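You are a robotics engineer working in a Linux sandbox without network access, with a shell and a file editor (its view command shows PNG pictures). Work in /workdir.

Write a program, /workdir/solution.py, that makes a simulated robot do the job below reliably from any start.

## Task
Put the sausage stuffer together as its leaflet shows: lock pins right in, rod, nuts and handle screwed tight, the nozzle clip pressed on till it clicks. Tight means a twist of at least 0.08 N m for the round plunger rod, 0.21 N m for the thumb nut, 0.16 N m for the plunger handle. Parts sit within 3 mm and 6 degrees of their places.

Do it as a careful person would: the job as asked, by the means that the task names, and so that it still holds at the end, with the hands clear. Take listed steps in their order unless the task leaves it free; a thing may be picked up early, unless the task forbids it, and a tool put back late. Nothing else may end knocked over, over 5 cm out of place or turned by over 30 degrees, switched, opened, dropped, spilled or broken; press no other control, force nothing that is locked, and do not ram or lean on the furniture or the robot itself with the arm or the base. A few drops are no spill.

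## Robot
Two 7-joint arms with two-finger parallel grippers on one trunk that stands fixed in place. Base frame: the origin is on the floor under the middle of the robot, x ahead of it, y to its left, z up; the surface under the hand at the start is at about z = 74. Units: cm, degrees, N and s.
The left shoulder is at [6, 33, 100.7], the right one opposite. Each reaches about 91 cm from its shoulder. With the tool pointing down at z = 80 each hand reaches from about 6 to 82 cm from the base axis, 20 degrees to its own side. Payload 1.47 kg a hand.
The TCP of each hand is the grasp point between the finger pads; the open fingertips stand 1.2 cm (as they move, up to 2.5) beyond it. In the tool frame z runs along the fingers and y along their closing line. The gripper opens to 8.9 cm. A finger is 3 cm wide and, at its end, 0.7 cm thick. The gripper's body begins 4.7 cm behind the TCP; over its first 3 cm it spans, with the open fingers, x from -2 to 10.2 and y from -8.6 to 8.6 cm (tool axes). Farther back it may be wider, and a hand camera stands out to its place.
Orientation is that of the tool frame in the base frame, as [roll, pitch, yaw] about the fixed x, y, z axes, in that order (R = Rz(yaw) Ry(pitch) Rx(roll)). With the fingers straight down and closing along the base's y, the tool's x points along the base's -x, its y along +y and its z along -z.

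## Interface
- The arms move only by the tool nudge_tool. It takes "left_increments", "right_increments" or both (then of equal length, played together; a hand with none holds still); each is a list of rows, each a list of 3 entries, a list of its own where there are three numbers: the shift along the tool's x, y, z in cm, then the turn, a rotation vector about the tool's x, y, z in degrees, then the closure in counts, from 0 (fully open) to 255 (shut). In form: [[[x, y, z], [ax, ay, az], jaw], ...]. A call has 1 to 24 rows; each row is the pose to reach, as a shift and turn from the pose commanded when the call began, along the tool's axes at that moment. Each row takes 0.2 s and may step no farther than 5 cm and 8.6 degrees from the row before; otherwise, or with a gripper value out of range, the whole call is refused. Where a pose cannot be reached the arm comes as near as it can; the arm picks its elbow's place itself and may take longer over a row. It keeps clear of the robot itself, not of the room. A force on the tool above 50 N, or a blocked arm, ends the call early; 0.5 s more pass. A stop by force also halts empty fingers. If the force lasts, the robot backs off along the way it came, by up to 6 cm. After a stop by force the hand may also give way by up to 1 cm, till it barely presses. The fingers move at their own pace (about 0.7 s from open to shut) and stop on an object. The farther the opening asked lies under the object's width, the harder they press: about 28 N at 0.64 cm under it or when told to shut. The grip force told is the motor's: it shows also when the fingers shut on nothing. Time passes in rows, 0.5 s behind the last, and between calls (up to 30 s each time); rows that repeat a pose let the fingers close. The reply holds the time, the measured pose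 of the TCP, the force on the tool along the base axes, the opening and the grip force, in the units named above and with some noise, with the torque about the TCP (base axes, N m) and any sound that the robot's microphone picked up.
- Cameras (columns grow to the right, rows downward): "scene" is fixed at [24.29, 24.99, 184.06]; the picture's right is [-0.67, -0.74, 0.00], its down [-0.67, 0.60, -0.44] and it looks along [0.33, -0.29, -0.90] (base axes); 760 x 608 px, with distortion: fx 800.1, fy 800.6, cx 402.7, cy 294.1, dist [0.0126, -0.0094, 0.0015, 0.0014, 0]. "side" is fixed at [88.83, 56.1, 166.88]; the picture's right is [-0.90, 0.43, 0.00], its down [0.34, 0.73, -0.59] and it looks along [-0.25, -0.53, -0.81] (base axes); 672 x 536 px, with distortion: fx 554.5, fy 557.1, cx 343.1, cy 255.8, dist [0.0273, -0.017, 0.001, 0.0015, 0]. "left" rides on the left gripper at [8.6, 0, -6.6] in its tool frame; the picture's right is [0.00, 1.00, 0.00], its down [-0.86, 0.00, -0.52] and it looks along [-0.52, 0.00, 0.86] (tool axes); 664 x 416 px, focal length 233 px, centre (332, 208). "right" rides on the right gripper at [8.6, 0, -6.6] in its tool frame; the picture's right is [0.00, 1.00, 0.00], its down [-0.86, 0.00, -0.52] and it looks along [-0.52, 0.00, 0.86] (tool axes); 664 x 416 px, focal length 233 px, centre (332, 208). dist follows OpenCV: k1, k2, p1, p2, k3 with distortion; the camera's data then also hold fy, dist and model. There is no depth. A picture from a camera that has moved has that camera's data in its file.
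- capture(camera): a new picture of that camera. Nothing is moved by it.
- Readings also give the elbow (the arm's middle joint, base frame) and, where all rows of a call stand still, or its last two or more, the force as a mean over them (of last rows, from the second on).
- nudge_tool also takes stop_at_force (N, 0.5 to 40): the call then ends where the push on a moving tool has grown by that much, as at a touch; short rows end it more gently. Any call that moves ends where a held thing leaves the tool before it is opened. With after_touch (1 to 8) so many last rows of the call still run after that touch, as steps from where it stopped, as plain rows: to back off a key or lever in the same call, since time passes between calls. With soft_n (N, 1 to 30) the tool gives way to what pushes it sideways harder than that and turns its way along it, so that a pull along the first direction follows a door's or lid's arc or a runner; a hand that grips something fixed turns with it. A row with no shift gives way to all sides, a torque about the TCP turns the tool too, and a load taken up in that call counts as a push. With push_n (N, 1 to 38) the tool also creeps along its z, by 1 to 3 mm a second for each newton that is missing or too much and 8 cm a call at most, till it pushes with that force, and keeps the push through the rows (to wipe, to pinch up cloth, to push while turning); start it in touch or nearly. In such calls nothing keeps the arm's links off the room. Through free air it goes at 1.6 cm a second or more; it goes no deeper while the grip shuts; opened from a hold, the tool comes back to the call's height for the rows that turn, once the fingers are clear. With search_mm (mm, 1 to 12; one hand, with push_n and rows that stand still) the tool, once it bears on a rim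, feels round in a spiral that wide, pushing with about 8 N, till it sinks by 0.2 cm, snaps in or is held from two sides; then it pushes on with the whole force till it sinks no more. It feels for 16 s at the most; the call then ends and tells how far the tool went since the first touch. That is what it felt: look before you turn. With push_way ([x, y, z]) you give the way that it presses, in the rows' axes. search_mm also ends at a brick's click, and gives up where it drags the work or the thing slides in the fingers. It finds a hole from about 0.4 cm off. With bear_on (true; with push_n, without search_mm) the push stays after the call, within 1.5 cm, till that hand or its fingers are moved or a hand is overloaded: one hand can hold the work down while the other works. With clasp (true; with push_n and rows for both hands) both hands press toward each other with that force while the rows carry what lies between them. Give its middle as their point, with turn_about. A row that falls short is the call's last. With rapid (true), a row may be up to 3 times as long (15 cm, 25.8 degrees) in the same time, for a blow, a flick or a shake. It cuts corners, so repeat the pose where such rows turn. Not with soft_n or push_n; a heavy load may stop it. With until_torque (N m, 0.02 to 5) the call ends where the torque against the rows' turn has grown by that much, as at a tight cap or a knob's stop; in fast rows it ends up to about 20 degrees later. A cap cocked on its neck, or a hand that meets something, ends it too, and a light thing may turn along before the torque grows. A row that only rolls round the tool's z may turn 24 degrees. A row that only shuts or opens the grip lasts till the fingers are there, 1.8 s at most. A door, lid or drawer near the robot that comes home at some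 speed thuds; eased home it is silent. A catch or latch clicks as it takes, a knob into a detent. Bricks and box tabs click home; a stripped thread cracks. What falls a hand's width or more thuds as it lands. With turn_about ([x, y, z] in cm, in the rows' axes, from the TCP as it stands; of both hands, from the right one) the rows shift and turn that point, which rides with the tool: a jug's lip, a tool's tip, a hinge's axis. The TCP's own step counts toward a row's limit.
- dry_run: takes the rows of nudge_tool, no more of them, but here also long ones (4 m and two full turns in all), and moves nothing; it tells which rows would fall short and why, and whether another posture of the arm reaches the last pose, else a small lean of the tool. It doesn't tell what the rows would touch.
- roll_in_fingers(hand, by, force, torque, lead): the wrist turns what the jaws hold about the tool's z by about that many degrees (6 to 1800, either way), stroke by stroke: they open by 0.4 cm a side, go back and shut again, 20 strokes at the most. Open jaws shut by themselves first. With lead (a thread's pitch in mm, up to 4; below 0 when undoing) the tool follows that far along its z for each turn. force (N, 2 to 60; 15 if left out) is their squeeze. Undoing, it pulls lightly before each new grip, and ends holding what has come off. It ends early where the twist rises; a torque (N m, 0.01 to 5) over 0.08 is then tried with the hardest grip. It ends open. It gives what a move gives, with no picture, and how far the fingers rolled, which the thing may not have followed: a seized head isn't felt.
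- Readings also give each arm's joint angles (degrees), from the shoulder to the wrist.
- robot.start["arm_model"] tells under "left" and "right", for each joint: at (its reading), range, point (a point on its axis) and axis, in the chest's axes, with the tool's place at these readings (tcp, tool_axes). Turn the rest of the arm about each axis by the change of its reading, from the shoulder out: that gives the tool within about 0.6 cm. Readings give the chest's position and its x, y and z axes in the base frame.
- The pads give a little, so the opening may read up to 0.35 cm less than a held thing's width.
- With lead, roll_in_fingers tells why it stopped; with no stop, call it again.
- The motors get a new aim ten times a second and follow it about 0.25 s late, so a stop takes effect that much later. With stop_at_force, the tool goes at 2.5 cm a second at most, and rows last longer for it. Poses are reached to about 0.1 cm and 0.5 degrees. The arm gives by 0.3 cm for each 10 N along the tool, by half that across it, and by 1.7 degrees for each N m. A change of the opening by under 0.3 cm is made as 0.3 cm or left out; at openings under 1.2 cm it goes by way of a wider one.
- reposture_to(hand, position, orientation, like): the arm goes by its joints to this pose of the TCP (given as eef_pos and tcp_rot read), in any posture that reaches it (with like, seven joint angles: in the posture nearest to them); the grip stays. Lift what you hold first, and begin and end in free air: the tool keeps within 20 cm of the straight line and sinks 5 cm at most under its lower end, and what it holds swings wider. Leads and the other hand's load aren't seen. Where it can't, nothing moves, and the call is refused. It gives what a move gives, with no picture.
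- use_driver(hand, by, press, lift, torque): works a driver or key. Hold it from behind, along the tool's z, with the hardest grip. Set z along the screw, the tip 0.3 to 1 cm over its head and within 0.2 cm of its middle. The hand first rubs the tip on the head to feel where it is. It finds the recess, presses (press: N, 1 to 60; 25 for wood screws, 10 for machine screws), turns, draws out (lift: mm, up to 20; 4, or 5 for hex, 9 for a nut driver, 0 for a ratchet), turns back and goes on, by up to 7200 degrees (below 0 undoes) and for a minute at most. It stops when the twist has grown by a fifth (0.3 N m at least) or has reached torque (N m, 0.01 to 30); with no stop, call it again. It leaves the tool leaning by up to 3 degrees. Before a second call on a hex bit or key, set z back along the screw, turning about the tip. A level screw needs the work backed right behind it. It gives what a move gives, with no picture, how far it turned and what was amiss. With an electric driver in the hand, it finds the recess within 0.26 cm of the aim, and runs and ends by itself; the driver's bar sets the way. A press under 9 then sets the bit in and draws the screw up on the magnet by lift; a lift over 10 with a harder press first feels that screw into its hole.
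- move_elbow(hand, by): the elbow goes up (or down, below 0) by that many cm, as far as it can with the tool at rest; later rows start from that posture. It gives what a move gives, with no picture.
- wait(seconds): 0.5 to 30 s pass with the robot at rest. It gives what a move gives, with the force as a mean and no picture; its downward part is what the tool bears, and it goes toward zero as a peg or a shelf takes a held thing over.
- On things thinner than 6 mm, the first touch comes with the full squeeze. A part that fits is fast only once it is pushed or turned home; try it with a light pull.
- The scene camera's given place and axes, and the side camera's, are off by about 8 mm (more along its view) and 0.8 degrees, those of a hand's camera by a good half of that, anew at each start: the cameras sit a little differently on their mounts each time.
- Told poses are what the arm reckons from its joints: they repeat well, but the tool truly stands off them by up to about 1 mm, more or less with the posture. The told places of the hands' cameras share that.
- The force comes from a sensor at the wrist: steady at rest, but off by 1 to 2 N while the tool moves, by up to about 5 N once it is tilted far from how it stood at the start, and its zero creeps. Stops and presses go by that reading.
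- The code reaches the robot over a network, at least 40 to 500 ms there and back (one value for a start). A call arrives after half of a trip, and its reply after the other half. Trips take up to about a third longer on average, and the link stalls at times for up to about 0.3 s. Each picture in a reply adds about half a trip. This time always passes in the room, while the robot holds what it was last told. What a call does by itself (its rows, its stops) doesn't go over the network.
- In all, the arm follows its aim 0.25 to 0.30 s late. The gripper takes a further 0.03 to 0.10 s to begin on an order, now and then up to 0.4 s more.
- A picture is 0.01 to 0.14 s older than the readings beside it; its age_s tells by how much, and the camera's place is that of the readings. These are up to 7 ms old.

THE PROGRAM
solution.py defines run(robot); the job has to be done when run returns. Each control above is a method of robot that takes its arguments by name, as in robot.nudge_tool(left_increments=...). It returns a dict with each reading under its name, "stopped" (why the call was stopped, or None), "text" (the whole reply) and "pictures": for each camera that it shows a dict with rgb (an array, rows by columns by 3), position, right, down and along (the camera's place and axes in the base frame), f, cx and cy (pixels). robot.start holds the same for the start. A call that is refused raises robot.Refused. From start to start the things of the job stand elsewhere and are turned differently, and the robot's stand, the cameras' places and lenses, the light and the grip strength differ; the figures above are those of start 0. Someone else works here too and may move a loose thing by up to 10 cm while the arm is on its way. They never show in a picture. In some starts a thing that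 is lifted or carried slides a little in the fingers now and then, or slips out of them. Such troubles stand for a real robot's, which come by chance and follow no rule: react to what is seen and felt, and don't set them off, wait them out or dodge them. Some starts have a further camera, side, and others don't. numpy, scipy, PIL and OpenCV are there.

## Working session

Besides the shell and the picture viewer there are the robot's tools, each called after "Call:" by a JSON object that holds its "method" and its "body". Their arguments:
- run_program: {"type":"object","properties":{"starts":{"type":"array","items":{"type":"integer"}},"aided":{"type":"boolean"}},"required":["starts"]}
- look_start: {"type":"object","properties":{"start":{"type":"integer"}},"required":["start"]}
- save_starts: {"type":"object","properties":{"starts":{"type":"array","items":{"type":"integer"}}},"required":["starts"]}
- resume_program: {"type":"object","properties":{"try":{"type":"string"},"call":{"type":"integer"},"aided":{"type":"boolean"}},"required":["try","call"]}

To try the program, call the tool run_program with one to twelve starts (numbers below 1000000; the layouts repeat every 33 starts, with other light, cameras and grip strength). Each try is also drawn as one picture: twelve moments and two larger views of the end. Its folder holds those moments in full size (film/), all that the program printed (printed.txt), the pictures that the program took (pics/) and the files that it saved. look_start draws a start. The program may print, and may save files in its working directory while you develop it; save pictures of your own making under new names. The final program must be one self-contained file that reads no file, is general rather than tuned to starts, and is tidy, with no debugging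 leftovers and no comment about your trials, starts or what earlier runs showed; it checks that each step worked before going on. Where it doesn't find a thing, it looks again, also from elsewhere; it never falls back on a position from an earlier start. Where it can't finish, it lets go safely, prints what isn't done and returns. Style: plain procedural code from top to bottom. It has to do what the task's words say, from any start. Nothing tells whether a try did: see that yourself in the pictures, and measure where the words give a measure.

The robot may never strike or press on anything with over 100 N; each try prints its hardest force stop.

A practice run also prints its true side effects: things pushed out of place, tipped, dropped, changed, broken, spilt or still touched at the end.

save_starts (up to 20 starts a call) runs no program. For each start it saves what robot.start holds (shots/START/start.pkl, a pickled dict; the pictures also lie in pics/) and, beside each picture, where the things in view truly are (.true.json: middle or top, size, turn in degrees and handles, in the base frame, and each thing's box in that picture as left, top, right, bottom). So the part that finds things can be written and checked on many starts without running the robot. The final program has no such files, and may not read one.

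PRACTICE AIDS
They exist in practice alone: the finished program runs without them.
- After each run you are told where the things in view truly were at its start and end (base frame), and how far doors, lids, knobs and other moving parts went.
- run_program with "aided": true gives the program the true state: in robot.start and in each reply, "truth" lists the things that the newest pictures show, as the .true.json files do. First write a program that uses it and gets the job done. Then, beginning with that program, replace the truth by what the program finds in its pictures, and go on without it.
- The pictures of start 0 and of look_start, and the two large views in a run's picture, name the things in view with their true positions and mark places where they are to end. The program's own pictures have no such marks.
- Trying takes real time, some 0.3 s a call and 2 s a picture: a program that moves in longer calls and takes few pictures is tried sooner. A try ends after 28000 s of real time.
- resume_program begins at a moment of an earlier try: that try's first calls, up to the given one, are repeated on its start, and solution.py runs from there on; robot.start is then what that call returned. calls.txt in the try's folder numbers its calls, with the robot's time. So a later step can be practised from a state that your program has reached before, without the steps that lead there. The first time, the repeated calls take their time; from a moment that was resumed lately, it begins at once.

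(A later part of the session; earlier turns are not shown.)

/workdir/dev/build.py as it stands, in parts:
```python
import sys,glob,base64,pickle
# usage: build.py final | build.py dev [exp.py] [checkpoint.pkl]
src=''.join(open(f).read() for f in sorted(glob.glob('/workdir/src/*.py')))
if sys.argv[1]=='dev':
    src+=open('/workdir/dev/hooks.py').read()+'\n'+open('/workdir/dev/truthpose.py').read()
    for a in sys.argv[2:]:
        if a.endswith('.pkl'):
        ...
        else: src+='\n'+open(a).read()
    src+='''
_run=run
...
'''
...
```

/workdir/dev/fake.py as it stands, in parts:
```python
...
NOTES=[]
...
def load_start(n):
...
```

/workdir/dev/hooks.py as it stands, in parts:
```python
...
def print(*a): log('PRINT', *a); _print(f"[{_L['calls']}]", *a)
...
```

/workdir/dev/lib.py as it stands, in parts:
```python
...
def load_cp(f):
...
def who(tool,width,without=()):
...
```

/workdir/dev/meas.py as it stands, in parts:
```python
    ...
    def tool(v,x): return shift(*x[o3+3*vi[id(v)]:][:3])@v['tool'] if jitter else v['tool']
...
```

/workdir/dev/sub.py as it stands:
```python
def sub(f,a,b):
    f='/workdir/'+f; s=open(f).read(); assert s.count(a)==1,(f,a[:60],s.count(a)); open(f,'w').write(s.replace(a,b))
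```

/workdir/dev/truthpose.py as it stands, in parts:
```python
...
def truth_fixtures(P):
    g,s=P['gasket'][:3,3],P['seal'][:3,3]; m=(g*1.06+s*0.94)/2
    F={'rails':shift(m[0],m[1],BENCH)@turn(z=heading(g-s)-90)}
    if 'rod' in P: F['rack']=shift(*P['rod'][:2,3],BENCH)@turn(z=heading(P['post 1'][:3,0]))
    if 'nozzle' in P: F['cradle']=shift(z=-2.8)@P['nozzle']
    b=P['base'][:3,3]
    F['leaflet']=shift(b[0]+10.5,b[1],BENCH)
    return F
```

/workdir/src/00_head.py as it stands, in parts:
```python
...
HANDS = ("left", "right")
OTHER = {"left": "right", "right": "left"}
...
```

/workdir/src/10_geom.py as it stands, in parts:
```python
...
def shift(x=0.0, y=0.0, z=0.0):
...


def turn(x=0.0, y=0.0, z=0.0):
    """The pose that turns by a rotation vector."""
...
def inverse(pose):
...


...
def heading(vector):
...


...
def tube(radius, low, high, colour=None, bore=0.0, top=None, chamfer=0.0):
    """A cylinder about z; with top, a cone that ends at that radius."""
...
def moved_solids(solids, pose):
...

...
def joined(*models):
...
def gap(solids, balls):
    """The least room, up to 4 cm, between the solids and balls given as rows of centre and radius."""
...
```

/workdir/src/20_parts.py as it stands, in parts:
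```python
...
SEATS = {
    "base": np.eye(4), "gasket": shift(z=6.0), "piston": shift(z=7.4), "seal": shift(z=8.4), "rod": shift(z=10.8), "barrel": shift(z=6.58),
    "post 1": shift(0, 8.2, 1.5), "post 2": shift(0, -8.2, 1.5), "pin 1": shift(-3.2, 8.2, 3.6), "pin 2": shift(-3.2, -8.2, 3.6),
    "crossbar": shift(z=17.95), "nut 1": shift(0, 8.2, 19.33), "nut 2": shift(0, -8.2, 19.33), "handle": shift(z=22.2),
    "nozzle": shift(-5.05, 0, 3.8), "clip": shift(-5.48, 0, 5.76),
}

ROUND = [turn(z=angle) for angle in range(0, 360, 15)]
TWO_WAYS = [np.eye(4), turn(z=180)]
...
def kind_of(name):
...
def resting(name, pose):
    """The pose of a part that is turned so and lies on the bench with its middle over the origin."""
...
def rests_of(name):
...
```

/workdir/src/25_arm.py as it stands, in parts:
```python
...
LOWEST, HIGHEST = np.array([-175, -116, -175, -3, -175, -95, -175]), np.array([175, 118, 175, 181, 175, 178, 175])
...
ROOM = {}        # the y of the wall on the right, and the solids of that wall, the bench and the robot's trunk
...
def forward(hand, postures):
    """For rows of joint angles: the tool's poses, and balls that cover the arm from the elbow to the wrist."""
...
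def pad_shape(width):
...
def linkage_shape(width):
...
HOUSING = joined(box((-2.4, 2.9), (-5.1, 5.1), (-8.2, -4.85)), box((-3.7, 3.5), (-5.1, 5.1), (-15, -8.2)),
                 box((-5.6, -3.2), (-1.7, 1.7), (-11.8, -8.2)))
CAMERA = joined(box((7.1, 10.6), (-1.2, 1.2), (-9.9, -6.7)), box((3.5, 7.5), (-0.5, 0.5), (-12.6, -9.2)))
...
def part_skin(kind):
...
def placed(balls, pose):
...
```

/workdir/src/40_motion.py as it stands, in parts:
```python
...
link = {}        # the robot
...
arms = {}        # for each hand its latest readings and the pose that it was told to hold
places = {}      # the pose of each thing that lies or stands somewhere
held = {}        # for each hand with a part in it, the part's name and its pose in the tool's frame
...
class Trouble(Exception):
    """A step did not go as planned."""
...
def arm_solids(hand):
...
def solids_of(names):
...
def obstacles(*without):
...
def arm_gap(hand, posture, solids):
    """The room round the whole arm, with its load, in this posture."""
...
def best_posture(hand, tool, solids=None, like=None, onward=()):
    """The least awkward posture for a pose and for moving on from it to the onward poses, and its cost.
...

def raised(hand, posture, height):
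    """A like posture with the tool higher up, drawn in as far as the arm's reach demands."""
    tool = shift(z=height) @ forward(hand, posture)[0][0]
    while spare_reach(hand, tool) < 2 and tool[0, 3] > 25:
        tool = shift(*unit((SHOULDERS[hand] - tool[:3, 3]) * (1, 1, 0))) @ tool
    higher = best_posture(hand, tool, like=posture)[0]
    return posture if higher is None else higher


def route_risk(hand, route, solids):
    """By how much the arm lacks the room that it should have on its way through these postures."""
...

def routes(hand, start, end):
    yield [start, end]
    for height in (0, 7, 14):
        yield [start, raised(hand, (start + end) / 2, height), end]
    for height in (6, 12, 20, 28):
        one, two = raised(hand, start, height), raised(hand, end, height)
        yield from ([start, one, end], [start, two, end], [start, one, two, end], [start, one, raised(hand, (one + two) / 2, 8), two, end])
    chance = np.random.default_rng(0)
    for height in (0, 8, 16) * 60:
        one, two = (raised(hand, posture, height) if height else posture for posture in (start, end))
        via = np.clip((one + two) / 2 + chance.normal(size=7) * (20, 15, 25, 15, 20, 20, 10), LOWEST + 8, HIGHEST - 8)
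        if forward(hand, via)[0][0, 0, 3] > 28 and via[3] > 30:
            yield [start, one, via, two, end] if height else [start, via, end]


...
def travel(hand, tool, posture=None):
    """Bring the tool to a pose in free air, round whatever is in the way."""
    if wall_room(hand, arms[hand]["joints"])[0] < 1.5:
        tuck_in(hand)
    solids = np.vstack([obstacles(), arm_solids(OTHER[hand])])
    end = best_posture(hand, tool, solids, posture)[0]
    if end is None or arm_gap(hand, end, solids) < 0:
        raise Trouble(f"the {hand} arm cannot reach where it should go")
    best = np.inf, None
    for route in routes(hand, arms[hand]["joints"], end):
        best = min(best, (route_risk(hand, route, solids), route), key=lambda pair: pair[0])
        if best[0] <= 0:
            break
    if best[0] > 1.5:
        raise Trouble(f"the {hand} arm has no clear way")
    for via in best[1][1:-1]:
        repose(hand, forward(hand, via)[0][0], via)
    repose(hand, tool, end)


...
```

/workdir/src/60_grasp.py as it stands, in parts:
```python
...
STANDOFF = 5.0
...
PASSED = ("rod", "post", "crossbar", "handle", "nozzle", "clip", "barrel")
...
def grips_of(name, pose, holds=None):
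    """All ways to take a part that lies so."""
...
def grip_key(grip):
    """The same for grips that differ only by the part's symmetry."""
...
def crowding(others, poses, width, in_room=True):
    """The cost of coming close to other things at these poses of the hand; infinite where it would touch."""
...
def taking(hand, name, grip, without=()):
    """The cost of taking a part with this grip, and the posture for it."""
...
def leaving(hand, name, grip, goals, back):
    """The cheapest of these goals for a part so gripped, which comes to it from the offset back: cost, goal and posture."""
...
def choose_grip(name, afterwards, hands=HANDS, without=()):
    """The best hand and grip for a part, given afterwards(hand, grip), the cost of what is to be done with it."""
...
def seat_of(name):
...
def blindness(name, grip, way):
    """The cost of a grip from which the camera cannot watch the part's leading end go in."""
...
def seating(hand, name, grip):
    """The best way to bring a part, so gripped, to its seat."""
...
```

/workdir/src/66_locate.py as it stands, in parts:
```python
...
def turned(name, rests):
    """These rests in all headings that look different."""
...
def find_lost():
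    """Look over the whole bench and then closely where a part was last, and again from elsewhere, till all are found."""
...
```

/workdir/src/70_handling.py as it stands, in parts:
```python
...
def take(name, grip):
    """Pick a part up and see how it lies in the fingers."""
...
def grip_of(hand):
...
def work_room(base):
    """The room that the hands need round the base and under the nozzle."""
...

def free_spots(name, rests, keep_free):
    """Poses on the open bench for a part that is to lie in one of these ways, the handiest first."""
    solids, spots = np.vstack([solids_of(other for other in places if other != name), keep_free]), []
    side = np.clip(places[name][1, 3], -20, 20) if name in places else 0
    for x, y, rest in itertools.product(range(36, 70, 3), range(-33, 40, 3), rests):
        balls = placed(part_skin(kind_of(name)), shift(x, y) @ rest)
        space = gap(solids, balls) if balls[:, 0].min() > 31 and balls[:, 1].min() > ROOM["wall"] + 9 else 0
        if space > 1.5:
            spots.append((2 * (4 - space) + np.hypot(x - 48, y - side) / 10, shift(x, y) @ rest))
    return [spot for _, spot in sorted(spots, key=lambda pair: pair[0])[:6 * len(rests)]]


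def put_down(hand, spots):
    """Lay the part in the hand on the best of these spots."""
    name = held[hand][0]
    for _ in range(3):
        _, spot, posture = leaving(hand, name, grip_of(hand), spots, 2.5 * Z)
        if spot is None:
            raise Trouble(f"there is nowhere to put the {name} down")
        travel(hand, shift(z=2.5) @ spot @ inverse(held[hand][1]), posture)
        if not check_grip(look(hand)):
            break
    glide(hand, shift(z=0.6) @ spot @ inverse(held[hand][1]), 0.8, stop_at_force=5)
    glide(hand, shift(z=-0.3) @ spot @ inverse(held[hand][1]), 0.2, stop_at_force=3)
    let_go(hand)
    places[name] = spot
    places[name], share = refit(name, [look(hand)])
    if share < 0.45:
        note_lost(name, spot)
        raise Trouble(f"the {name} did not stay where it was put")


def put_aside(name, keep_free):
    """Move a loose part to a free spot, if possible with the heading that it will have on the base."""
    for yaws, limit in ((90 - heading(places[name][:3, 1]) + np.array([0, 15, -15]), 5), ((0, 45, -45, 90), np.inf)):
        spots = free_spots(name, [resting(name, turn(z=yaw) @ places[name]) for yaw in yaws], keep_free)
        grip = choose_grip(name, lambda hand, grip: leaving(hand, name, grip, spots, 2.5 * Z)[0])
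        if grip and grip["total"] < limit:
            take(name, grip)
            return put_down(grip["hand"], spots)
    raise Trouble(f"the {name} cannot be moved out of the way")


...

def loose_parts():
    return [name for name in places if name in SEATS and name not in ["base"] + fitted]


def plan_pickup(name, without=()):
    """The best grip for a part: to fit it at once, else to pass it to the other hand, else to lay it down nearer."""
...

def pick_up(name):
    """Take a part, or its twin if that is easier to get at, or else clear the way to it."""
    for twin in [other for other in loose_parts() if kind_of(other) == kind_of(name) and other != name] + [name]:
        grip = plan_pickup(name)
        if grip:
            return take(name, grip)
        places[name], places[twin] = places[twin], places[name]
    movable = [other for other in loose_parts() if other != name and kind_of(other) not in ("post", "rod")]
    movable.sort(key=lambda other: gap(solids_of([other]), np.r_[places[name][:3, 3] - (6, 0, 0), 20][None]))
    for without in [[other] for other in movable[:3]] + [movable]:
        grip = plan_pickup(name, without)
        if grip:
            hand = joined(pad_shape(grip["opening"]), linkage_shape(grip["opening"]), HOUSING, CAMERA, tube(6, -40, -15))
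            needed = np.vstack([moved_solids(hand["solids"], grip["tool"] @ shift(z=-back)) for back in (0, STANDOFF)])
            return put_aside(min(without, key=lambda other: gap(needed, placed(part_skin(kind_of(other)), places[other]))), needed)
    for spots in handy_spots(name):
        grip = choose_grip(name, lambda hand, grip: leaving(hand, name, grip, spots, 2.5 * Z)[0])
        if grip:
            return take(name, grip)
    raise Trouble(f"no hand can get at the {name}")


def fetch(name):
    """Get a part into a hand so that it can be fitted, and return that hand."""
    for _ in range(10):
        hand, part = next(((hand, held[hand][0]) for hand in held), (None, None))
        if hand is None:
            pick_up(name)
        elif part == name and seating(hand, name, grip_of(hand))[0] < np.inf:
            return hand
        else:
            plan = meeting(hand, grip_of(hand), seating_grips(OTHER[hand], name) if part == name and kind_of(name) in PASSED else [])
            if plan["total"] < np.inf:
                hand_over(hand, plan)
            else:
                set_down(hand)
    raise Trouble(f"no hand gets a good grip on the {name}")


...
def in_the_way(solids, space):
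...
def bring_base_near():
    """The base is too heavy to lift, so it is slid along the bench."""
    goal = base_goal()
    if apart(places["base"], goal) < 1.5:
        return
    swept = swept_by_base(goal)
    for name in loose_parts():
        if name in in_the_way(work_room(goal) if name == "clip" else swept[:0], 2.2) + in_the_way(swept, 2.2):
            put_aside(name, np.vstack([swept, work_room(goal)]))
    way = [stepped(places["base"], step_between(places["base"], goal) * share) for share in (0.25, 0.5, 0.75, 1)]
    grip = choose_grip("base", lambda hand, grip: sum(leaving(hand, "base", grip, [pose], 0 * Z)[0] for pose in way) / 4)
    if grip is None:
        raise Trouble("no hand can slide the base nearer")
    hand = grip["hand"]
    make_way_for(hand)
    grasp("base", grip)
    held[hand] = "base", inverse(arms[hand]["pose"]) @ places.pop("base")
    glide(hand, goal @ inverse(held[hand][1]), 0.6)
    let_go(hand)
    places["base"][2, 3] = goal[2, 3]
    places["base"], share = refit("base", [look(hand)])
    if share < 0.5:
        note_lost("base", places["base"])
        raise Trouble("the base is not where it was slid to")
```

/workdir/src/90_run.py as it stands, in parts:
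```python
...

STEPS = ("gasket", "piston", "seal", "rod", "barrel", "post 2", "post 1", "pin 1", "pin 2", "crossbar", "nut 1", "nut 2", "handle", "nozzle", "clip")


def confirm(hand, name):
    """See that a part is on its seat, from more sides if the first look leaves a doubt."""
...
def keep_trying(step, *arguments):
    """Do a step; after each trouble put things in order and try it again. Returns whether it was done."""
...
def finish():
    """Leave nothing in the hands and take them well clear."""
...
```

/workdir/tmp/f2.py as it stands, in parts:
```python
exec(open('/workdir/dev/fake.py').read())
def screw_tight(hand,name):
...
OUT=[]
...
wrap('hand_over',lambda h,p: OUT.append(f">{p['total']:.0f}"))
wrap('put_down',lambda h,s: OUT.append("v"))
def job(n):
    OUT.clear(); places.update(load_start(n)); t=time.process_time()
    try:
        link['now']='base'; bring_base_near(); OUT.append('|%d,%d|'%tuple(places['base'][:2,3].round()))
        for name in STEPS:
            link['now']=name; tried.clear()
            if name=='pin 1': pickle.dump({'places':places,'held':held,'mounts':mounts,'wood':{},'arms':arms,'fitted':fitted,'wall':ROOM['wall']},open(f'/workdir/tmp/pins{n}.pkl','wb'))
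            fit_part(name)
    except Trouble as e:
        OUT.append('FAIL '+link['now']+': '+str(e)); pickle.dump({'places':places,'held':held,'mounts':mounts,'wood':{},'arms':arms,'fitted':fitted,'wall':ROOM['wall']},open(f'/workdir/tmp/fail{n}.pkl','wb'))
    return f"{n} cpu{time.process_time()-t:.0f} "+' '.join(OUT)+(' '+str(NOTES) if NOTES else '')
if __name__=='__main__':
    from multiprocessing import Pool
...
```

```bash
cd /workdir && sed -e 's/^            fit_part(name)/            if name=="pin 1": break\n            fit_part(name)/' tmp/f2.py > tmp/f2b.py && OMP_NUM_THREADS=1 python3 tmp/f2b.py 3 21 && cat > tmp/f7.py <<'E'
exec(open('/workdir/dev/lib.py').read())
import warnings; warnings.filterwarnings('ignore')
for n in (3,21):
    load_cp(f'/workdir/tmp/pins{n}.pkl'); print(n,places['base'][:2,3],{k:(v[:2,3].round().tolist(),round(heading(v[:3,0]))) for k,v in places.items() if k in loose_parts()})
    for name in ('pin 1','pin 2'):
        out=[]
        for h in HANDS:
            for g in grips_of(name,places[name]):
                T=g['tool']; a=taking(h,name,g)[0]; b=seating(h,name,g)[0]
                if b<np.inf: out.append((round(b+g['cost'],1),round(float(a),1),h[0],f"t{np.degrees(np.arctan2(T[0,2],-T[2,2])):.0f}{'up' if T[0,0]+T[2,0]>0 else 'dn'}",who(T,g['opening'],[name])[0]))
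        print(name,*[' '.join(map(str,o))+' |' for o in sorted(out)[:7]])
E
python3 tmp/f7.py
```

```text
3 cpu21 pin1:l0 v pin2:l0 v nut2:r0 v |59,0| gasket:r4 piston:r0 seal:r4 rod:l1 barrel:r5 post2:l1 post1:l1
21 cpu18 pin1:l0 v pin2:r0 v |56,8| gasket:r4 piston:r0 seal:r5 rod:l1 barrel:r6 post2:l1 post1:l1
3 [59. -0.] {'nozzle': ([70.0, 34.0], -28), 'handle': ([62.0, 21.0], 5), 'clip': ([56.0, 19.0], -5), 'nut 1': ([46.0, -1.0], 60), 'crossbar': ([63.0, -26.0], 5), 'pin 1': ([42.0, 18.0], 0), 'pin 2': ([42.0, 12.0], 0), 'nut 2': ([42.0, -12.0], 0)}
pin 1 3.1 inf l t60up (2.17, 'pin 2') | 3.7 inf r t60up (2.17, 'pin 2') | 5.9 inf r t75up (2.02, 'pin 2') | 6.7 inf l t75up (2.02, 'pin 2') | 7.1 2.4 l t45up (2.18, 'pin 2') | 7.1 inf l t45dn (2.18, 'pin 2') | 8.0 1.2 l t30dn (2.18, 'pin 2') |
pin 2 3.1 inf r t60up (2.17, 'pin 1') | 3.7 inf l t60up (2.17, 'pin 1') | 7.1 3.1 r t45up (2.18, 'pin 1') | 7.5 inf l t75up (2.02, 'pin 1') | 7.7 inf r t45dn (2.18, 'pin 1') | 8.0 inf r t30dn (2.18, 'pin 1') | 8.3 3.0 l t30dn (2.18, 'pin 1') |
21 [56.  8.] {'nozzle': ([52.0, 37.0], -5), 'handle': ([65.0, 33.0], 0), 'clip': ([51.0, 26.0], -7), 'nut 1': ([43.0, 17.0], 97), 'nut 2': ([38.0, -10.0], 166), 'crossbar': ([64.0, -16.0], 0), 'pin 1': ([40.0, 27.0], 0), 'pin 2': ([40.0, -3.0], 0)}
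pin 1 3.5 11.7 l t60up (4.0, 'barrel') | 4.0 5.3 r t60up (4.0, 'barrel') | 6.6 11.1 l t45up (4.0, 'barrel') | 7.8 inf l t45dn (4.0, 'barrel') | 8.3 4.1 r t45up (4.0, 'barrel') | 8.6 inf r t45dn (4.0, 'barrel') | 9.2 2.0 l t30dn (4.0, 'barrel') |
pin 2 4.1 inf r t60up (1.31, 'nut 2') | 4.2 inf l t60up (1.31, 'nut 2') | 5.8 inf l t75up (0.6, 'nut 2') | 5.8 inf r t75up (0.6, 'nut 2') | 7.7 3.5 r t45up (2.16, 'nut 2') | 7.9 inf r t45dn (2.16, 'nut 2') | 8.0 1.3 r t30dn (2.55, 'nut 2') |
```

```bash
cd /workdir && cat > tmp/f7.py <<'E'
exec(open('/workdir/dev/lib.py').read())
import warnings; warnings.filterwarnings('ignore')
load_cp(f'/workdir/tmp/pins3.pkl')
for name,h in (('pin 1','left'),('pin 2','right')):
  others=solids_of(o for o in places if o!=name); S=np.vstack([ROOM['solids'],others])
  seen=set()
  for g in grips_of(name,shift(-1.4)@seat_of(name)):
    T=g['tool']; tag=f"t{np.degrees(np.arctan2(T[0,2],-T[2,2])):.0f}{'up' if T[0,0]+T[2,0]>0 else 'dn'}"
    if tag not in('t-15dn','t0dn','t-0dn','t15dn','t30dn','t60up','t45up') or tag in seen: continue
    seen.add(tag); back=-3.6*X
    c1=crowding(others,[shift(*s*back)@T for s in (0,.3,.6,1)],1.85)/2; c2=crowding(others,[T@shift(z=-a) for a in (0,2.5,5)],2.4)/2
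    q,a=best_posture(h,T,S); q2,a2=best_posture(h,T,S,onward=(shift(*back)@T,T@shift(z=-5)))
    print(name,tag,round(c1,1),round(c2,1),who(T,1.85,[name]),round(a,1),q.round() if q is not None else 0,round(a2,1),q2.round() if q2 is not None else 0,'blind',round(blindness(name,g,X),1))
E
python3 tmp/f7.py
```

```text
pin 1 t-15dn inf inf [(-2.81, 'post 1'), (-0.65, 'barrel')] 0.3 [  11.   40.   17.   90.   -5.   66. -152.] 0.3 [  11.   40.   17.   90.   -5.   66. -152.] blind 0.0
pin 1 t-0dn inf inf [(-1.18, 'post 1'), (-0.59, 'barrel')] 0.1 [  17.   29.   11.  109.   -8.   43. -148.] 0.2 [  20.   29.    7.  109.   -5.   43. -150.] blind 0.0
pin 1 t15dn inf inf [(-0.7, 'barrel'), (-0.35, 'post 1')] 0.1 [  24.   23.    3.  123.  -21.   23. -134.] 0.1 [  24.   23.    3.  123.  -21.   23. -134.] blind 0.0
pin 1 t30dn 1.7 1.6 [(0.36, 'base'), (0.48, 'barrel')] 0.5 [ 29.  22.  -4. 126. -68.  12. -90.] 0.5 [ 22.  22.   3. 126. -71.  14. -88.] blind 3.0
pin 1 t45up 1.6 1.6 [(0.4, 'base'), (0.45, 'post 1')] 1.1 [ 12.  42.  38. 125.  65. -53. -40.] 0.9 [ 24.  37.  25. 127.  66. -46. -34.] blind 1.8
pin 1 t60up 0.1 0.1 [(0.8, 'base'), (1.07, 'post 1')] 0.4 [ 35.  44.  13. 131.  50. -63. -12.] 0.9 [ 22.  48.  27. 129.  48. -70. -20.] blind 0.3
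pin 2 t-15dn inf inf [(-2.81, 'post 2'), (-0.65, 'barrel')] 0.3 [  11.   40.   17.   90.   -5.   66. -152.] 0.3 [  11.   40.   17.   90.   -5.   66. -152.] blind 0.0
pin 2 t-0dn inf inf [(-1.18, 'post 2'), (-0.59, 'barrel')] 0.1 [  17.   29.   11.  109.   -8.   43. -148.] 0.2 [  20.   29.    7.  109.   -5.   43. -150.] blind 0.0
pin 2 t15dn inf inf [(-0.7, 'barrel'), (-0.35, 'post 2')] 0.1 [  24.   23.    3.  123.  -21.   23. -134.] 0.1 [  24.   23.    3.  123.  -21.   23. -134.] blind 0.0
pin 2 t30dn 1.7 1.6 [(0.36, 'base'), (0.48, 'barrel')] 0.5 [ 29.  22.  -4. 126. -68.  12. -90.] 0.5 [ 22.  22.   3. 126. -71.  14. -88.] blind 3.0
pin 2 t45up 1.6 1.6 [(0.4, 'base'), (0.45, 'post 2')] 1.1 [ 12.  42.  38. 125.  65. -53. -40.] 0.9 [ 24.  37.  25. 127.  66. -46. -34.] blind 1.8
pin 2 t60up 0.1 0.1 [(0.8, 'base'), (1.07, 'post 2')] 0.4 [ 35.  44.  13. 131.  50. -63. -12.] 0.9 [ 22.  48.  27. 129.  48. -70. -20.] blind 0.3
```

```bash
cd /workdir && python3 - <<'E'
exec(open('/workdir/dev/sub.py').read())
f='src/70_handling.py'
s=open(f).read()
a=s.index('def free_spots('); b=s.index('def put_down(')
s=s[:a]+'''def free_spots(name, rest, keep_free):
    """Poses on the open bench for a part that is to lie so, in several headings."""
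    solids, spots = np.vstack([solids_of(other for other in places if other != name), keep_free]), []
    side = np.clip(places[name][1, 3], -20, 20) if name in places else 0
    headings = turned(name, [rest])
    for pose in headings[::1 + len(headings) // 9]:
        options, chosen = [], []
        for x, y in itertools.product(range(36, 70, 3), range(-33, 40, 3)):
            balls = placed(part_skin(kind_of(name)), shift(x, y) @ pose)
            space = gap(solids, balls) if balls[:, 0].min() > 31 and balls[:, 1].min() > ROOM["wall"] + 9 else 0
            options += [(2 * (4 - space) + np.hypot(x - 48, y - side) / 10, x, y)] if space > 1.5 else []
        for cost, x, y in sorted(options):
            if len(chosen) < (3 if len(headings) > 1 else 8) and all(np.hypot(x - u, y - v) > 8 for _, u, v in chosen):
                chosen.append((cost, x, y))
        spots += [(cost, shift(x, y) @ pose) for cost, x, y in chosen]
    return spots


def good_spots(name, rest, base, keep_free):
    """Free spots, each with the cost of fitting the part from there when its turn has come, the best first."""
    spots, rated, now, costs = free_spots(name, rest, np.vstack([keep_free, work_room(base)])), [], dict(places), {}

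    def afterwards(hand, grip):
        if (hand, grip_key(grip)) not in costs:
            costs[hand, grip_key(grip)] = seating(hand, name, grip)[0]
        return costs[hand, grip_key(grip)]

    places.update({step: base @ SEATS[step] for step in ("base",) + STEPS[:STEPS.index(name)] if step not in fitted})
    for cost, spot in spots:
        places[name] = spot
        grip = choose_grip(name, afterwards)
        rated.append((cost / 2 + (grip["total"] if grip else 20), spot))
    places.clear()
    places.update(now)
    return sorted(rated, key=lambda pair: pair[0])


def spot_groups(name, rests, base, keep_free):
    """Groups of spots for a part, each with its cost; those of the handiest rest and the least cost come first."""
    for rest in rests:
        rated = good_spots(name, rest, base, keep_free)
        for start, end in ((0, 2), (2, 6), (6, 40)):
            if rated[start:end]:
                yield rated[start][0], [spot for _, spot in rated[start:end]]


'''+s[b:]
a=s.index('def put_aside('); b=s.index('def loose_parts(')
s=s[:a]+'''def move_part(name, rests, base, keep_free, limit=np.inf):
    """Move a loose part to a free spot that costs less than the limit. Returns whether there was a way."""
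    for cost, spots in spot_groups(name, rests, base, keep_free):
        grip = choose_grip(name, lambda hand, grip: leaving(hand, name, grip, spots, 2.5 * Z)[0]) if cost < limit else None
        if grip and grip["total"] < 9:
            take(name, grip)
            put_down(grip["hand"], spots)
            return True
    return False


def put_aside(name, base, keep_free):
    if not move_part(name, [resting(name, places[name])], base, keep_free):
        raise Trouble(f"the {name} cannot be moved out of the way")


def set_down(hand):
    """Lay down the part in the hand."""
    name = held[hand][0]
    groups = spot_groups(name, rests_of(name), places["base"], solids_of([]))
    put_down(hand, next((spots for _, spots in groups if leaving(hand, name, grip_of(hand), spots, 2.5 * Z)[0] < 9), []))


'''+s[b:]
a=s.index('def pick_up('); b=s.index('def fetch(')
s=s[:a]+'''def pick_up(name):
    """Take a part, or its twin if that is easier to get at; or else clear the way to it, or lay it down better."""
    for twin in [other for other in loose_parts() if kind_of(other) == kind_of(name) and other != name] + [name]:
        grip = plan_pickup(name)
        if grip:
            break
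        places[name], places[twin] = places[twin], places[name]
    if grip:
        if grip["total"] < 7.5 or kind_of(name) in PASSED[:2] or not move_part(name, rests_of(name)[:1], places["base"], solids_of([]), grip["total"] - 2):
            take(name, grip)
        return
    movable = [other for other in loose_parts() if other != name and kind_of(other) not in ("post", "rod")]
    movable.sort(key=lambda other: gap(solids_of([other]), np.r_[places[name][:3, 3] - (6, 0, 0), 20][None]))
    if move_part(name, rests_of(name), places["base"], solids_of([]), 20):
        return
    for without in [[other] for other in movable[:3]] + [movable]:
        grip = plan_pickup(name, without) or choose_grip(name, lambda hand, grip: 0, without=without)
        if grip:
            hand = joined(pad_shape(grip["opening"]), linkage_shape(grip["opening"]), HOUSING, CAMERA, tube(6, -40, -15))
            needed = np.vstack([moved_solids(hand["solids"], grip["tool"] @ shift(z=-back)) for back in (0, STANDOFF)])
            spaces = {other: gap(needed, placed(part_skin(kind_of(other)), places[other])) for other in without}
            if spaces and min(spaces.values()) < 1:
                return put_aside(min(spaces, key=spaces.get), places["base"], needed)
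    if not move_part(name, rests_of(name), places["base"], solids_of([])):
        raise Trouble(f"no hand can get at the {name}")


'''+s[b:]
open(f,'w').write(s)
sub(f,'''            put_aside(name, np.vstack([swept, work_room(goal)]))''','''            put_aside(name, goal, swept)''')
sub(f,'''        if name in in_the_way(work_room(goal) if name == "clip" else swept[:0], 2.2) + in_the_way(swept, 2.2):''','''        if name in in_the_way(np.vstack([swept, work_room(goal)]) if name == "clip" else swept, 2.2):''')
sub('src/90_run.py','''
STEPS = ("gasket", "piston", "seal", "rod", "barrel", "post 2", "post 1", "pin 1", "pin 2", "crossbar", "nut 1", "nut 2", "handle", "nozzle", "clip")

''','')
sub('src/20_parts.py','''ROUND = [''','''STEPS = ("gasket", "piston", "seal", "rod", "barrel", "post 2", "post 1", "pin 1", "pin 2", "crossbar", "nut 1", "nut 2", "handle", "nozzle", "clip")

ROUND = [''')
s=open('tmp/f2.py').read()
a=s.index('def job(n)'); b=s.index("if __name__")
s=s[:a]+'''def find_lost(): pass
def dump(tag): pickle.dump({'places':places,'held':held,'mounts':mounts,'wood':{},'arms':arms,'fitted':fitted,'wall':ROOM['wall']},open(f'/workdir/tmp/{tag}.pkl','wb'))
_print=print
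def print(*a,**k):
    if 'flush' in k: return _print(*a,**k)
    if not any(o.startswith('!') for o in OUT): dump(f"fail{link['n']}")
    OUT.append('!'+a[0][9:].replace('the ','')[:34]+'!')
def job(n):
    OUT.clear(); places.update(load_start(n)); t=time.process_time(); link['n']=n
    link['now']='base'; keep_trying(bring_base_near); OUT.append('|%d,%d|'%tuple(places['base'][:2,3].round()))
    for name in STEPS:
        link['now']=name
        if not keep_trying(fit_part,name): OUT.append('FAIL '+name); break
    finish()
    return f"{n} cpu{time.process_time()-t:.0f} "+' '.join(o for o in OUT if not (o[:3] in('gas','pis','sea','rod','bar','pos','cro','nut','noz','han') and o[-1] in '012345' and o[-2] in 'lr'))+(' '+str(NOTES) if NOTES else '')
'''+s[b:]
s=s.replace('''OUT.append("v")''','''OUT.append("v"+held[h][0][:3])''')
open('tmp/f2.py','w').write(s)
sub('dev/fake.py',"F['leaflet']","F['leaflet']") if "F['leaflet']" in open('dev/fake.py').read() else None
E
OMP_NUM_THREADS=1 timeout 560 python3 tmp/f2.py 3 21 12 27 1 19 24 28
```

```text
3 cpu136 pin1:l0 vpin pin2:l0 vpin vnut |59,0| pin1:l5 pin2:r4 clip:l4 !left arm has no clear way.! clip:l4 !left arm has no clear way.! clip:l5 !left arm has no clear way.! clip:l6 !left arm has no clear way.! clip:l7 !left arm has no clear way.! clip:l0 vcli clip:l4
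21 cpu105 pin1:l0 vpin pin2:r0 vpin |56,8| barrel:r6 pin1:l5 pin2:l6 clip:l0 vcli clip:l3
12 cpu107 pin2:l0 vpin vnut |57,4| pin1:l4 pin2:r5 >1 clip:l0 vcli clip:l3
27 cpu98 clip:l0 vcli pin1:l0 vpin pin2:l0 vpin vcro |56,5| pin1:l3 pin2:l5 >1 clip:l3
1 cpu90 pin2:r0 vpin vnut vgas |59,2| pin1:l6 pin2:r4 >1 clip:l3
19 cpu96 pin1:l0 vpin clip:l0 vcli pin2:l0 vpin |56,7| pin1:l3 pin2:l5 >1 clip:l4
24 cpu79 clip:l0 vcli pin1:l0 vpin pin2:r0 vpin |61,0| pin1:l3 pin2:r4 >1 clip:l3
28 cpu97 pin1:l0 vpin pin2:r2 vpin vnut |56,8| pin1:l5 pin2:r6 >2 clip:l6
```

```bash
cd /workdir && cat > tmp/f8.py <<'E'
exec(open('/workdir/dev/lib.py').read())
import warnings; warnings.filterwarnings('ignore')
load_cp(f'/workdir/tmp/fail3.pkl'); h='left'; print(held.keys(),arms[h]['pose'].round(1),arms[h]['joints'].round(),arms[h]['width'],places['clip'][:3,3] if 'clip' in places else 0)
solids=np.vstack([obstacles(),arm_solids(OTHER[h])])
print('start gap',arm_gap(h,arms[h]['joints'],solids),who(arms[h]['pose'],arms[h]['width']))
if not held:
    g=plan_pickup('clip'); tool=g['tool']@shift(z=-5); end=best_posture(h,tool,solids,g['posture'])[0]
else:
    _,goal,q=seating(h,'clip',grip_of(h)); tool=shift(-1.8,0,3.4)@goal@inverse(held[h][1]); end=best_posture(h,tool,solids,q)[0]
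print(tool.round(1),end.round(),arm_gap(h,end,solids),who(tool,arms[h]['width']))
R=[(route_risk(h,r,solids),len(r)) for r in routes(h,arms[h]['joints'],end)]; print(np.round(sorted(R)[:5],2).tolist(),len(R))
E
python3 tmp/f8.py
```

```text
dict_keys([]) [[-1.  -0.   0.3 48.2]
 [-0.   1.   0.  -0. ]
 [-0.3  0.  -1.  84.2]
 [ 0.   0.   0.   1. ]] [  38.   16.    2.  123.  -20.   31. -124.] 7.312941176470589 [55.67 19.39 74.7 ]
start gap 3.7396523087210043 [(3.74, 'barrel'), (4.0, 'base')]
[[ 0.9 -0.1 -0.5 58.5]
 [-0.1 -1.   0.  19.1]
 [-0.5 -0.  -0.9 81.1]
 [ 0.   0.   0.   1. ]] [11. 51.  3. 67.  2. 92.  8.] 0.964387236373087 [(0.96, 'post 1'), (3.07, 'rack')]
[[1.6, 4.0], [1.6, 5.0], [1.7, 4.0], [1.7, 5.0], [1.73, 5.0]] 182
```

```bash
cd /workdir && python3 - <<'E'
exec(open('/workdir/dev/sub.py').read())
f='src/40_motion.py'
sub(f,'''def raised(hand, posture, height):
    """A like posture with the tool higher up, drawn in as far as the arm's reach demands."""
    tool = shift(z=height) @ forward(hand, posture)[0][0]''','''def raised(hand, posture, height, aside=(0, 0)):
    """A like posture with the tool higher up, drawn in as far as the arm's reach demands."""
    tool = shift(*aside, height) @ forward(hand, posture)[0][0]''')
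sub(f,'''def routes(hand, start, end):
    yield [start, end]''','''def way_out(hand, posture, solids):
    """The posture in the open that is easiest to get to from one that is hemmed in."""
    options = [raised(hand, posture, height, reach * turn(z=angle)[:2, 0]) for height, reach in ((6, 9), (14, 7), (20, 12)) for angle in range(0, 360, 45)]
    return min(options, key=lambda option: route_risk(hand, [posture, option], solids) - 0.3 * arm_gap(hand, option, solids))


def routes(hand, start, end, solids):
    """Lists of postures that lead from one to another, the simplest first."""
    yield [start, end]''')
sub(f,'''    chance = np.random.default_rng(0)
    for height in (0, 8, 16) * 60:
        one, two = (raised(hand, posture, height) if height else posture for posture in (start, end))
        via = np.clip((one + two) / 2 + chance.normal(size=7) * (20, 15, 25, 15, 20, 20, 10), LOWEST + 8, HIGHEST - 8)
        if forward(hand, via)[0][0, 0, 3] > 28 and via[3] > 30:
            yield [start, one, via, two, end] if height else [start, via, end]''','''    one, two = way_out(hand, start, solids), way_out(hand, end, solids)
    yield from ([start, one, two, end], *([start, one, raised(hand, (one + two) / 2, height), two, end] for height in (0, 8, 16)))
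    for spread in np.random.default_rng(len(tried)).normal(size=(150, 7)):
        via = np.clip((one + two) / 2 + spread * (20, 15, 25, 15, 20, 20, 10), LOWEST + 8, HIGHEST - 8)
        if forward(hand, via)[0][0, 0, 3] > 28 and via[3] > 30:
            yield [start, one, via, two, end]''')
sub(f,'''routes(hand, arms[hand]["joints"], end):''','''routes(hand, arms[hand]["joints"], end, solids):''')
sub('tmp/f8.py',"routes(h,arms[h]['joints'],end)","routes(h,arms[h]['joints'],end,solids)")
E
python3 tmp/f8.py | tail -n 1; python3 dev/build.py dev
```

```text
[[0.0, 5.0], [0.0, 5.0], [0.0, 5.0], [0.0, 5.0], [0.0, 5.0]] 164
2328 lines
```

Call:
{"method": "run_program", "body": {"starts": [8,4,2,24], "aided": true}}

```text
start 8: the program crashed; ended at 0 s after 0 calls; force stops 0; side effects: none; picture: runs/036_start8/film.png
truly, at the start (base frame, cm): stuffer base middle [64.7, -1.8, 77.7], turned -88.0 degrees; yellow gasket middle [46.8, -21.9, 75.5], turned -89.0 degrees; white piston middle [77.7, -36.5, 76.3], turned 137.0 degrees; blue seal middle [47.0, -33.4, 75.6], turned -89.0 degrees; steel barrel middle [72.5, -21.4, 79.0], turned -95.0 degrees; square post middle [73.2, 25.0, 84.3], turned -92.0 degrees; lock pin middle [51.5, 10.1, 74.8], turned -97.0 degrees; square post middle [72.9, 15.0, 84.3], turned -92.0 degrees; lock pin middle [50.0, 2.2, 74.8], turned -73.0 degrees; red crossbar middle [62.6, -26.7, 74.7], turned -93.0 degrees; white nozzle middle [54.0, 35.0, 76.8], turned -125.0 degrees; thumb nut middle [45.6, -4.8, 74.9], turned 36.0 degrees; thumb nut middle [49.8, -12.8, 74.9], turned -94.0 degrees; round plunger rod middle [73.0, 20.0, 81.1], turned -92.0 degrees; plunger handle middle [64.7, 18.5, 75.1],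 turned -76.0 degrees; nozzle clip middle [40.8, 20.2, 74.7], turned -23.0 degrees
truly, at the end (base frame, cm): stuffer base middle [64.7, -1.8, 77.7], turned -88.0 degrees; yellow gasket middle [46.8, -21.9, 75.5], turned -89.0 degrees; white piston middle [77.7, -36.5, 76.3], turned 137.0 degrees; blue seal middle [47.0, -33.4, 75.6], turned -89.0 degrees; steel barrel middle [72.5, -21.4, 79.0], turned -95.0 degrees; square post middle [73.2, 25.0, 84.3], turned -92.0 degrees; lock pin middle [51.5, 10.1, 74.8], turned -97.0 degrees; square post middle [72.9, 15.0, 84.3], turned -92.0 degrees; lock pin middle [50.0, 2.2, 74.8], turned -73.0 degrees; red crossbar middle [62.6, -26.7, 74.7], turned -93.0 degrees; white nozzle middle [54.0, 35.0, 76.8], turned -125.0 degrees; thumb nut middle [45.6, -4.8, 74.9], turned 36.0 degrees; thumb nut middle [49.8, -12.8, 74.9], turned -94.0 degrees; round plunger rod middle [73.0, 20.0, 81.1], turned -92.0 degrees; plunger handle middle [64.7, 18.5, 75.1], turned -76.0 degrees; nozzle clip middle [40.8, 20.2, 74.7], turned -23.0 degrees
Traceback (most recent call last):
  File "solution.py", line 2326, in run
    try: _run(robot)
         ~~~~^^^^^^^
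  File "solution.py", line 2199, in run
    if keep_trying(survey) and keep_trying(bring_base_near):
       ~~~~~~~~~~~^^^^^^^^
  File "solution.py", line 2292, in keep_trying
    checkpoint(tag); return _keep_trying(step, *a)
    ~~~~~~~~~~^^^^^
  File "solution.py", line 2217, in checkpoint
    log('CHECKPOINT', tag); _pickle.dump(_state(), open(f"cp_{tag.replace(' ', '_')}.pkl", 'wb'))
    ~~~^^^^^^^^^^^^^^^^^^^
  File "solution.py", line 2213, in log
    print(f"[{_L['calls']} {_L['t']:.0f}s]", *a, file=_L['f'])
    ~~~~~^^^^^^^^^^^^^^^^^^^^^^^^^^^^^^^^^^^^^^^^^^^^^^^^^^^^^
TypeError: print() got an unexpected keyword argument 'file'

During handling of the above exception, another exception occurred:

Traceback (most recent call last):
  File "solution.py", line 2327, in run
    except BaseException: log(_tb.format_exc()); print(_tb.format_exc()[-700:])
                          ~~~^^^^^^^^^^^^^^^^^^
  File "solution.py", line 2213, in log
    print(f"[{_L['calls']} {_L['t']:.0f}s]", *a, file=_L['f'])
    ~~~~~^^^^^^^^^^^^^^^^^^^^^^^^^^^^^^^^^^^^^^^^^^^^^^^^^^^^^
TypeError: print() got an unexpected keyword argument 'file'

start 4: the program crashed; ended at 0 s after 0 calls; force stops 0; side effects: none; picture: runs/036_start4/film.png
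truly, at the start (base frame, cm): stuffer base middle [69.6, -3.6, 77.7], turned -83.0 degrees; yellow gasket middle [52.4, -22.2, 75.5], turned -85.0 degrees; white piston middle [69.3, -22.3, 76.3], turned 156.0 degrees; blue seal middle [53.3, -33.7, 75.6], turned -85.0 degrees; steel barrel middle [35.2, -10.5, 79.0], turned -4.0 degrees; square post middle [73.5, 25.5, 84.3], turned -90.0 degrees; lock pin middle [52.7, 5.1, 74.8], turned -103.0 degrees; square post middle [73.5, 15.5, 84.3], turned -90.0 degrees; lock pin middle [57.2, 0.9, 74.8], turned -89.0 degrees; red crossbar middle [68.2, -43.9, 74.7], turned 172.0 degrees; white nozzle middle [61.0, 25.3, 76.8], turned -90.0 degrees; thumb nut middle [57.4, -5.5, 74.9], turned 96.0 degrees; thumb nut middle [49.6, -1.7, 74.9], turned 73.0 degrees; round plunger rod middle [73.5, 20.5, 81.1], turned -90.0 degrees; plunger handle middle [63.3, 14.8, 75.1], turned 141.0 degrees; nozzle clip middle [43.9, 28.6, 74.7], turned -164.0 degrees
truly, at the end (base frame, cm): stuffer base middle [69.6, -3.6, 77.7], turned -83.0 degrees; yellow gasket middle [52.4, -22.2, 75.5], turned -85.0 degrees; white piston middle [69.3, -22.3, 76.3], turned 156.0 degrees; blue seal middle [53.3, -33.7, 75.6], turned -85.0 degrees; steel barrel middle [35.2, -10.5, 79.0], turned -4.0 degrees; square post middle [73.5, 25.5, 84.3], turned -90.0 degrees; lock pin middle [52.7, 5.1, 74.8], turned -103.0 degrees; square post middle [73.5, 15.5, 84.3], turned -90.0 degrees; lock pin middle [57.2, 0.9, 74.8], turned -89.0 degrees; red crossbar middle [68.2, -43.9, 74.7], turned 172.0 degrees; white nozzle middle [61.0, 25.3, 76.8], turned -90.0 degrees; thumb nut middle [57.4, -5.5, 74.9], turned 96.0 degrees; thumb nut middle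 [49.6, -1.7, 74.9], turned 73.0 degrees; round plunger rod middle [73.5, 20.5, 81.1], turned -90.0 degrees; plunger handle middle [63.3, 14.8, 75.1], turned 141.0 degrees; nozzle clip middle [43.9, 28.6, 74.7], turned -164.0 degrees
Traceback (most recent call last):
  File "solution.py", line 2326, in run
    try: _run(robot)
         ~~~~^^^^^^^
  File "solution.py", line 2199, in run
    if keep_trying(survey) and keep_trying(bring_base_near):
       ~~~~~~~~~~~^^^^^^^^
  File "solution.py", line 2292, in keep_trying
    checkpoint(tag); return _keep_trying(step, *a)
    ~~~~~~~~~~^^^^^
  File "solution.py", line 2217, in checkpoint
    log('CHECKPOINT', tag); _pickle.dump(_state(), open(f"cp_{tag.replace(' ', '_')}.pkl", 'wb'))
    ~~~^^^^^^^^^^^^^^^^^^^
  File "solution.py", line 2213, in log
    print(f"[{_L['calls']} {_L['t']:.0f}s]", *a, file=_L['f'])
    ~~~~~^^^^^^^^^^^^^^^^^^^^^^^^^^^^^^^^^^^^^^^^^^^^^^^^^^^^^
TypeError: print() got an unexpected keyword argument 'file'

During handling of the above exception, another exception occurred:

Traceback (most recent call last):
  File "solution.py", line 2327, in run
    except BaseException: log(_tb.format_exc()); print(_tb.format_exc()[-700:])
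                          ~~~^^^^^^^^^^^^^^^^^^
  File "solution.py", line 2213, in log
    print(f"[{_L['calls']} {_L['t']:.0f}s]", *a, file=_L['f'])
    ~~~~~^^^^^^^^^^^^^^^^^^^^^^^^^^^^^^^^^^^^^^^^^^^^^^^^^^^^^
TypeError: print() got an unexpected keyword argument 'file'

start 2: the program crashed; ended at 0 s after 0 calls; force stops 0; side effects: none; picture: runs/036_start2/film.png
truly, at the start (base frame, cm): stuffer base middle [70.1, 8.0, 77.7], turned -92.0 degrees; yellow gasket middle [52.6, -13.8, 75.5], turned -94.0 degrees; white piston middle [69.4, -31.0, 76.3], turned -83.0 degrees; blue seal middle [51.8, -25.2, 75.6], turned -94.0 degrees; steel barrel middle [69.4, -12.8, 79.0], turned 123.0 degrees; square post middle [73.5, 35.5, 84.3], turned -90.0 degrees; lock pin middle [55.1, 17.8, 74.8], turned -82.0 degrees; square post middle [73.5, 25.5, 84.3], turned -90.0 degrees; lock pin middle [57.8, 11.8, 74.8], turned -107.0 degrees; red crossbar middle [40.7, -15.3, 74.7], turned -107.0 degrees; white nozzle middle [50.0, 39.4, 76.8], turned -96.0 degrees; thumb nut middle [52.3, 4.6, 74.9], turned -163.0 degrees; thumb nut middle [46.2, 3.7, 74.9], turned -58.0 degrees; round plunger rod middle [73.5, 30.5, 81.1], turned -90.0 degrees; plunger handle middle [55.5, 28.9, 75.1], turned -2.0 degrees; nozzle clip middle [45.2, 29.6, 74.7], turned 112.0 degrees
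truly, at the end (base frame, cm): stuffer base middle [70.1, 8.0, 77.7], turned -92.0 degrees; yellow gasket middle [52.6, -13.8, 75.5], turned -94.0 degrees; white piston middle [69.4, -31.0, 76.3], turned -83.0 degrees; blue seal middle [51.8, -25.2, 75.6], turned -94.0 degrees; steel barrel middle [69.4, -12.8, 79.0], turned 123.0 degrees; square post middle [73.5, 35.5, 84.3], turned -90.0 degrees; lock pin middle [55.1, 17.8, 74.8], turned -82.0 degrees; square post middle [73.5, 25.5, 84.3], turned -90.0 degrees; lock pin middle [57.8, 11.8, 74.8], turned -107.0 degrees; red crossbar middle [40.7, -15.3, 74.7], turned -107.0 degrees; white nozzle middle [50.0, 39.4, 76.8], turned -96.0 degrees; thumb nut middle [52.3, 4.6, 74.9], turned -163.0 degrees; thumb nut middle [46.2, 3.7, 74.9], turned -58.0 degrees; round plunger rod middle [73.5, 30.5, 81.1], turned -90.0 degrees; plunger handle middle [55.5, 28.9, 75.1], turned -2.0 degrees; nozzle clip middle [45.2, 29.6, 74.7], turned 112.0 degrees
Traceback (most recent call last):
  File "solution.py", line 2326, in run
    try: _run(robot)
         ~~~~^^^^^^^
  File "solution.py", line 2199, in run
    if keep_trying(survey) and keep_trying(bring_base_near):
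       ~~~~~~~~~~~^^^^^^^^
  File "solution.py", line 2292, in keep_trying
    checkpoint(tag); return _keep_trying(step, *a)
    ~~~~~~~~~~^^^^^
  File "solution.py", line 2217, in checkpoint
    log('CHECKPOINT', tag); _pickle.dump(_state(), open(f"cp_{tag.replace(' ', '_')}.pkl", 'wb'))
    ~~~^^^^^^^^^^^^^^^^^^^
  File "solution.py", line 2213, in log
    print(f"[{_L['calls']} {_L['t']:.0f}s]", *a, file=_L['f'])
    ~~~~~^^^^^^^^^^^^^^^^^^^^^^^^^^^^^^^^^^^^^^^^^^^^^^^^^^^^^
TypeError: print() got an unexpected keyword argument 'file'

During handling of the above exception, another exception occurred:

Traceback (most recent call last):
  File "solution.py", line 2327, in run
    except BaseException: log(_tb.format_exc()); print(_tb.format_exc()[-700:])
                          ~~~^^^^^^^^^^^^^^^^^^
  File "solution.py", line 2213, in log
    print(f"[{_L['calls']} {_L['t']:.0f}s]", *a, file=_L['f'])
    ~~~~~^^^^^^^^^^^^^^^^^^^^^^^^^^^^^^^^^^^^^^^^^^^^^^^^^^^^^
TypeError: print() got an unexpected keyword argument 'file'

start 24: the program crashed; ended at 0 s after 0 calls; force stops 0; side effects: none; picture: runs/036_start24/film.png
truly, at the start (base frame, cm): stuffer base middle [68.1, 5.3, 77.7], turned -91.0 degrees; yellow gasket middle [51.3, -17.1, 75.5], turned -126.0 degrees; white piston middle [78.3, -32.4, 76.3], turned -130.0 degrees; blue seal middle [44.7, -26.5, 75.6], turned -126.0 degrees; steel barrel middle [71.3, -17.6, 79.0], turned -57.0 degrees; square post middle [72.6, 34.0, 84.3], turned -85.0 degrees; lock pin middle [53.6, 9.6, 74.8], turned -111.0 degrees; square post middle [73.4, 24.0, 84.3], turned -85.0 degrees; lock pin middle [53.3, -5.4, 74.8], turned -99.0 degrees; red crossbar middle [61.9, -24.6, 74.7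], turned 90.0 degrees; white nozzle middle [58.2, 38.5, 76.8], turned -103.0 degrees; thumb nut middle [41.0, 8.1, 74.9], turned 9.0 degrees; thumb nut middle [48.1, 2.5, 74.9], turned -35.0 degrees; round plunger rod middle [73.0, 29.0, 81.1], turned -85.0 degrees; plunger handle middle [62.3, 26.0, 75.1], turned 71.0 degrees; nozzle clip middle [54.4, 17.6, 74.7], turned -124.0 degrees
truly, at the end (base frame, cm): stuffer base middle [68.1, 5.3, 77.7], turned -91.0 degrees; yellow gasket middle [51.3, -17.1, 75.5], turned -126.0 degrees; white piston middle [78.3, -32.4, 76.3], turned -130.0 degrees; blue seal middle [44.7, -26.5, 75.6], turned -126.0 degrees; steel barrel middle [71.3, -17.6, 79.0], turned -57.0 degrees; square post middle [72.6, 34.0, 84.3], turned -85.0 degrees; lock pin middle [53.6, 9.6, 74.8], turned -111.0 degrees; square post middle [73.4, 24.0, 84.3], turned -85.0 degrees; lock pin middle [53.3, -5.4, 74.8], turned -99.0 degrees; red crossbar middle [61.9, -24.6, 74.7], turned 90.0 degrees; white nozzle middle [58.2, 38.5, 76.8], turned -103.0 degrees; thumb nut middle [41.0, 8.1, 74.9], turned 9.0 degrees; thumb nut middle [48.1, 2.5, 74.9], turned -35.0 degrees; round plunger rod middle [73.0, 29.0, 81.1], turned -85.0 degrees; plunger handle middle [62.3, 26.0, 75.1], turned 71.0 degrees; nozzle clip middle [54.4, 17.6, 74.7], turned -124.0 degrees
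Traceback (most recent call last):
  File "solution.py", line 2326, in run
    try: _run(robot)
         ~~~~^^^^^^^
  File "solution.py", line 2199, in run
    if keep_trying(survey) and keep_trying(bring_base_near):
       ~~~~~~~~~~~^^^^^^^^
  File "solution.py", line 2292, in keep_trying
    checkpoint(tag); return _keep_trying(step, *a)
    ~~~~~~~~~~^^^^^
  File "solution.py", line 2217, in checkpoint
    log('CHECKPOINT', tag); _pickle.dump(_state(), open(f"cp_{tag.replace(' ', '_')}.pkl", 'wb'))
    ~~~^^^^^^^^^^^^^^^^^^^
  File "solution.py", line 2213, in log
    print(f"[{_L['calls']} {_L['t']:.0f}s]", *a, file=_L['f'])
    ~~~~~^^^^^^^^^^^^^^^^^^^^^^^^^^^^^^^^^^^^^^^^^^^^^^^^^^^^^
TypeError: print() got an unexpected keyword argument 'file'

During handling of the above exception, another exception occurred:

Traceback (most recent call last):
  File "solution.py", line 2327, in run
    except BaseException: log(_tb.format_exc()); print(_tb.format_exc()[-700:])
                          ~~~^^^^^^^^^^^^^^^^^^
  File "solution.py", line 2213, in log
    print(f"[{_L['calls']} {_L['t']:.0f}s]", *a, file=_L['f'])
    ~~~~~^^^^^^^^^^^^^^^^^^^^^^^^^^^^^^^^^^^^^^^^^^^^^^^^^^^^^
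TypeError: print() got an unexpected keyword argument 'file'
```

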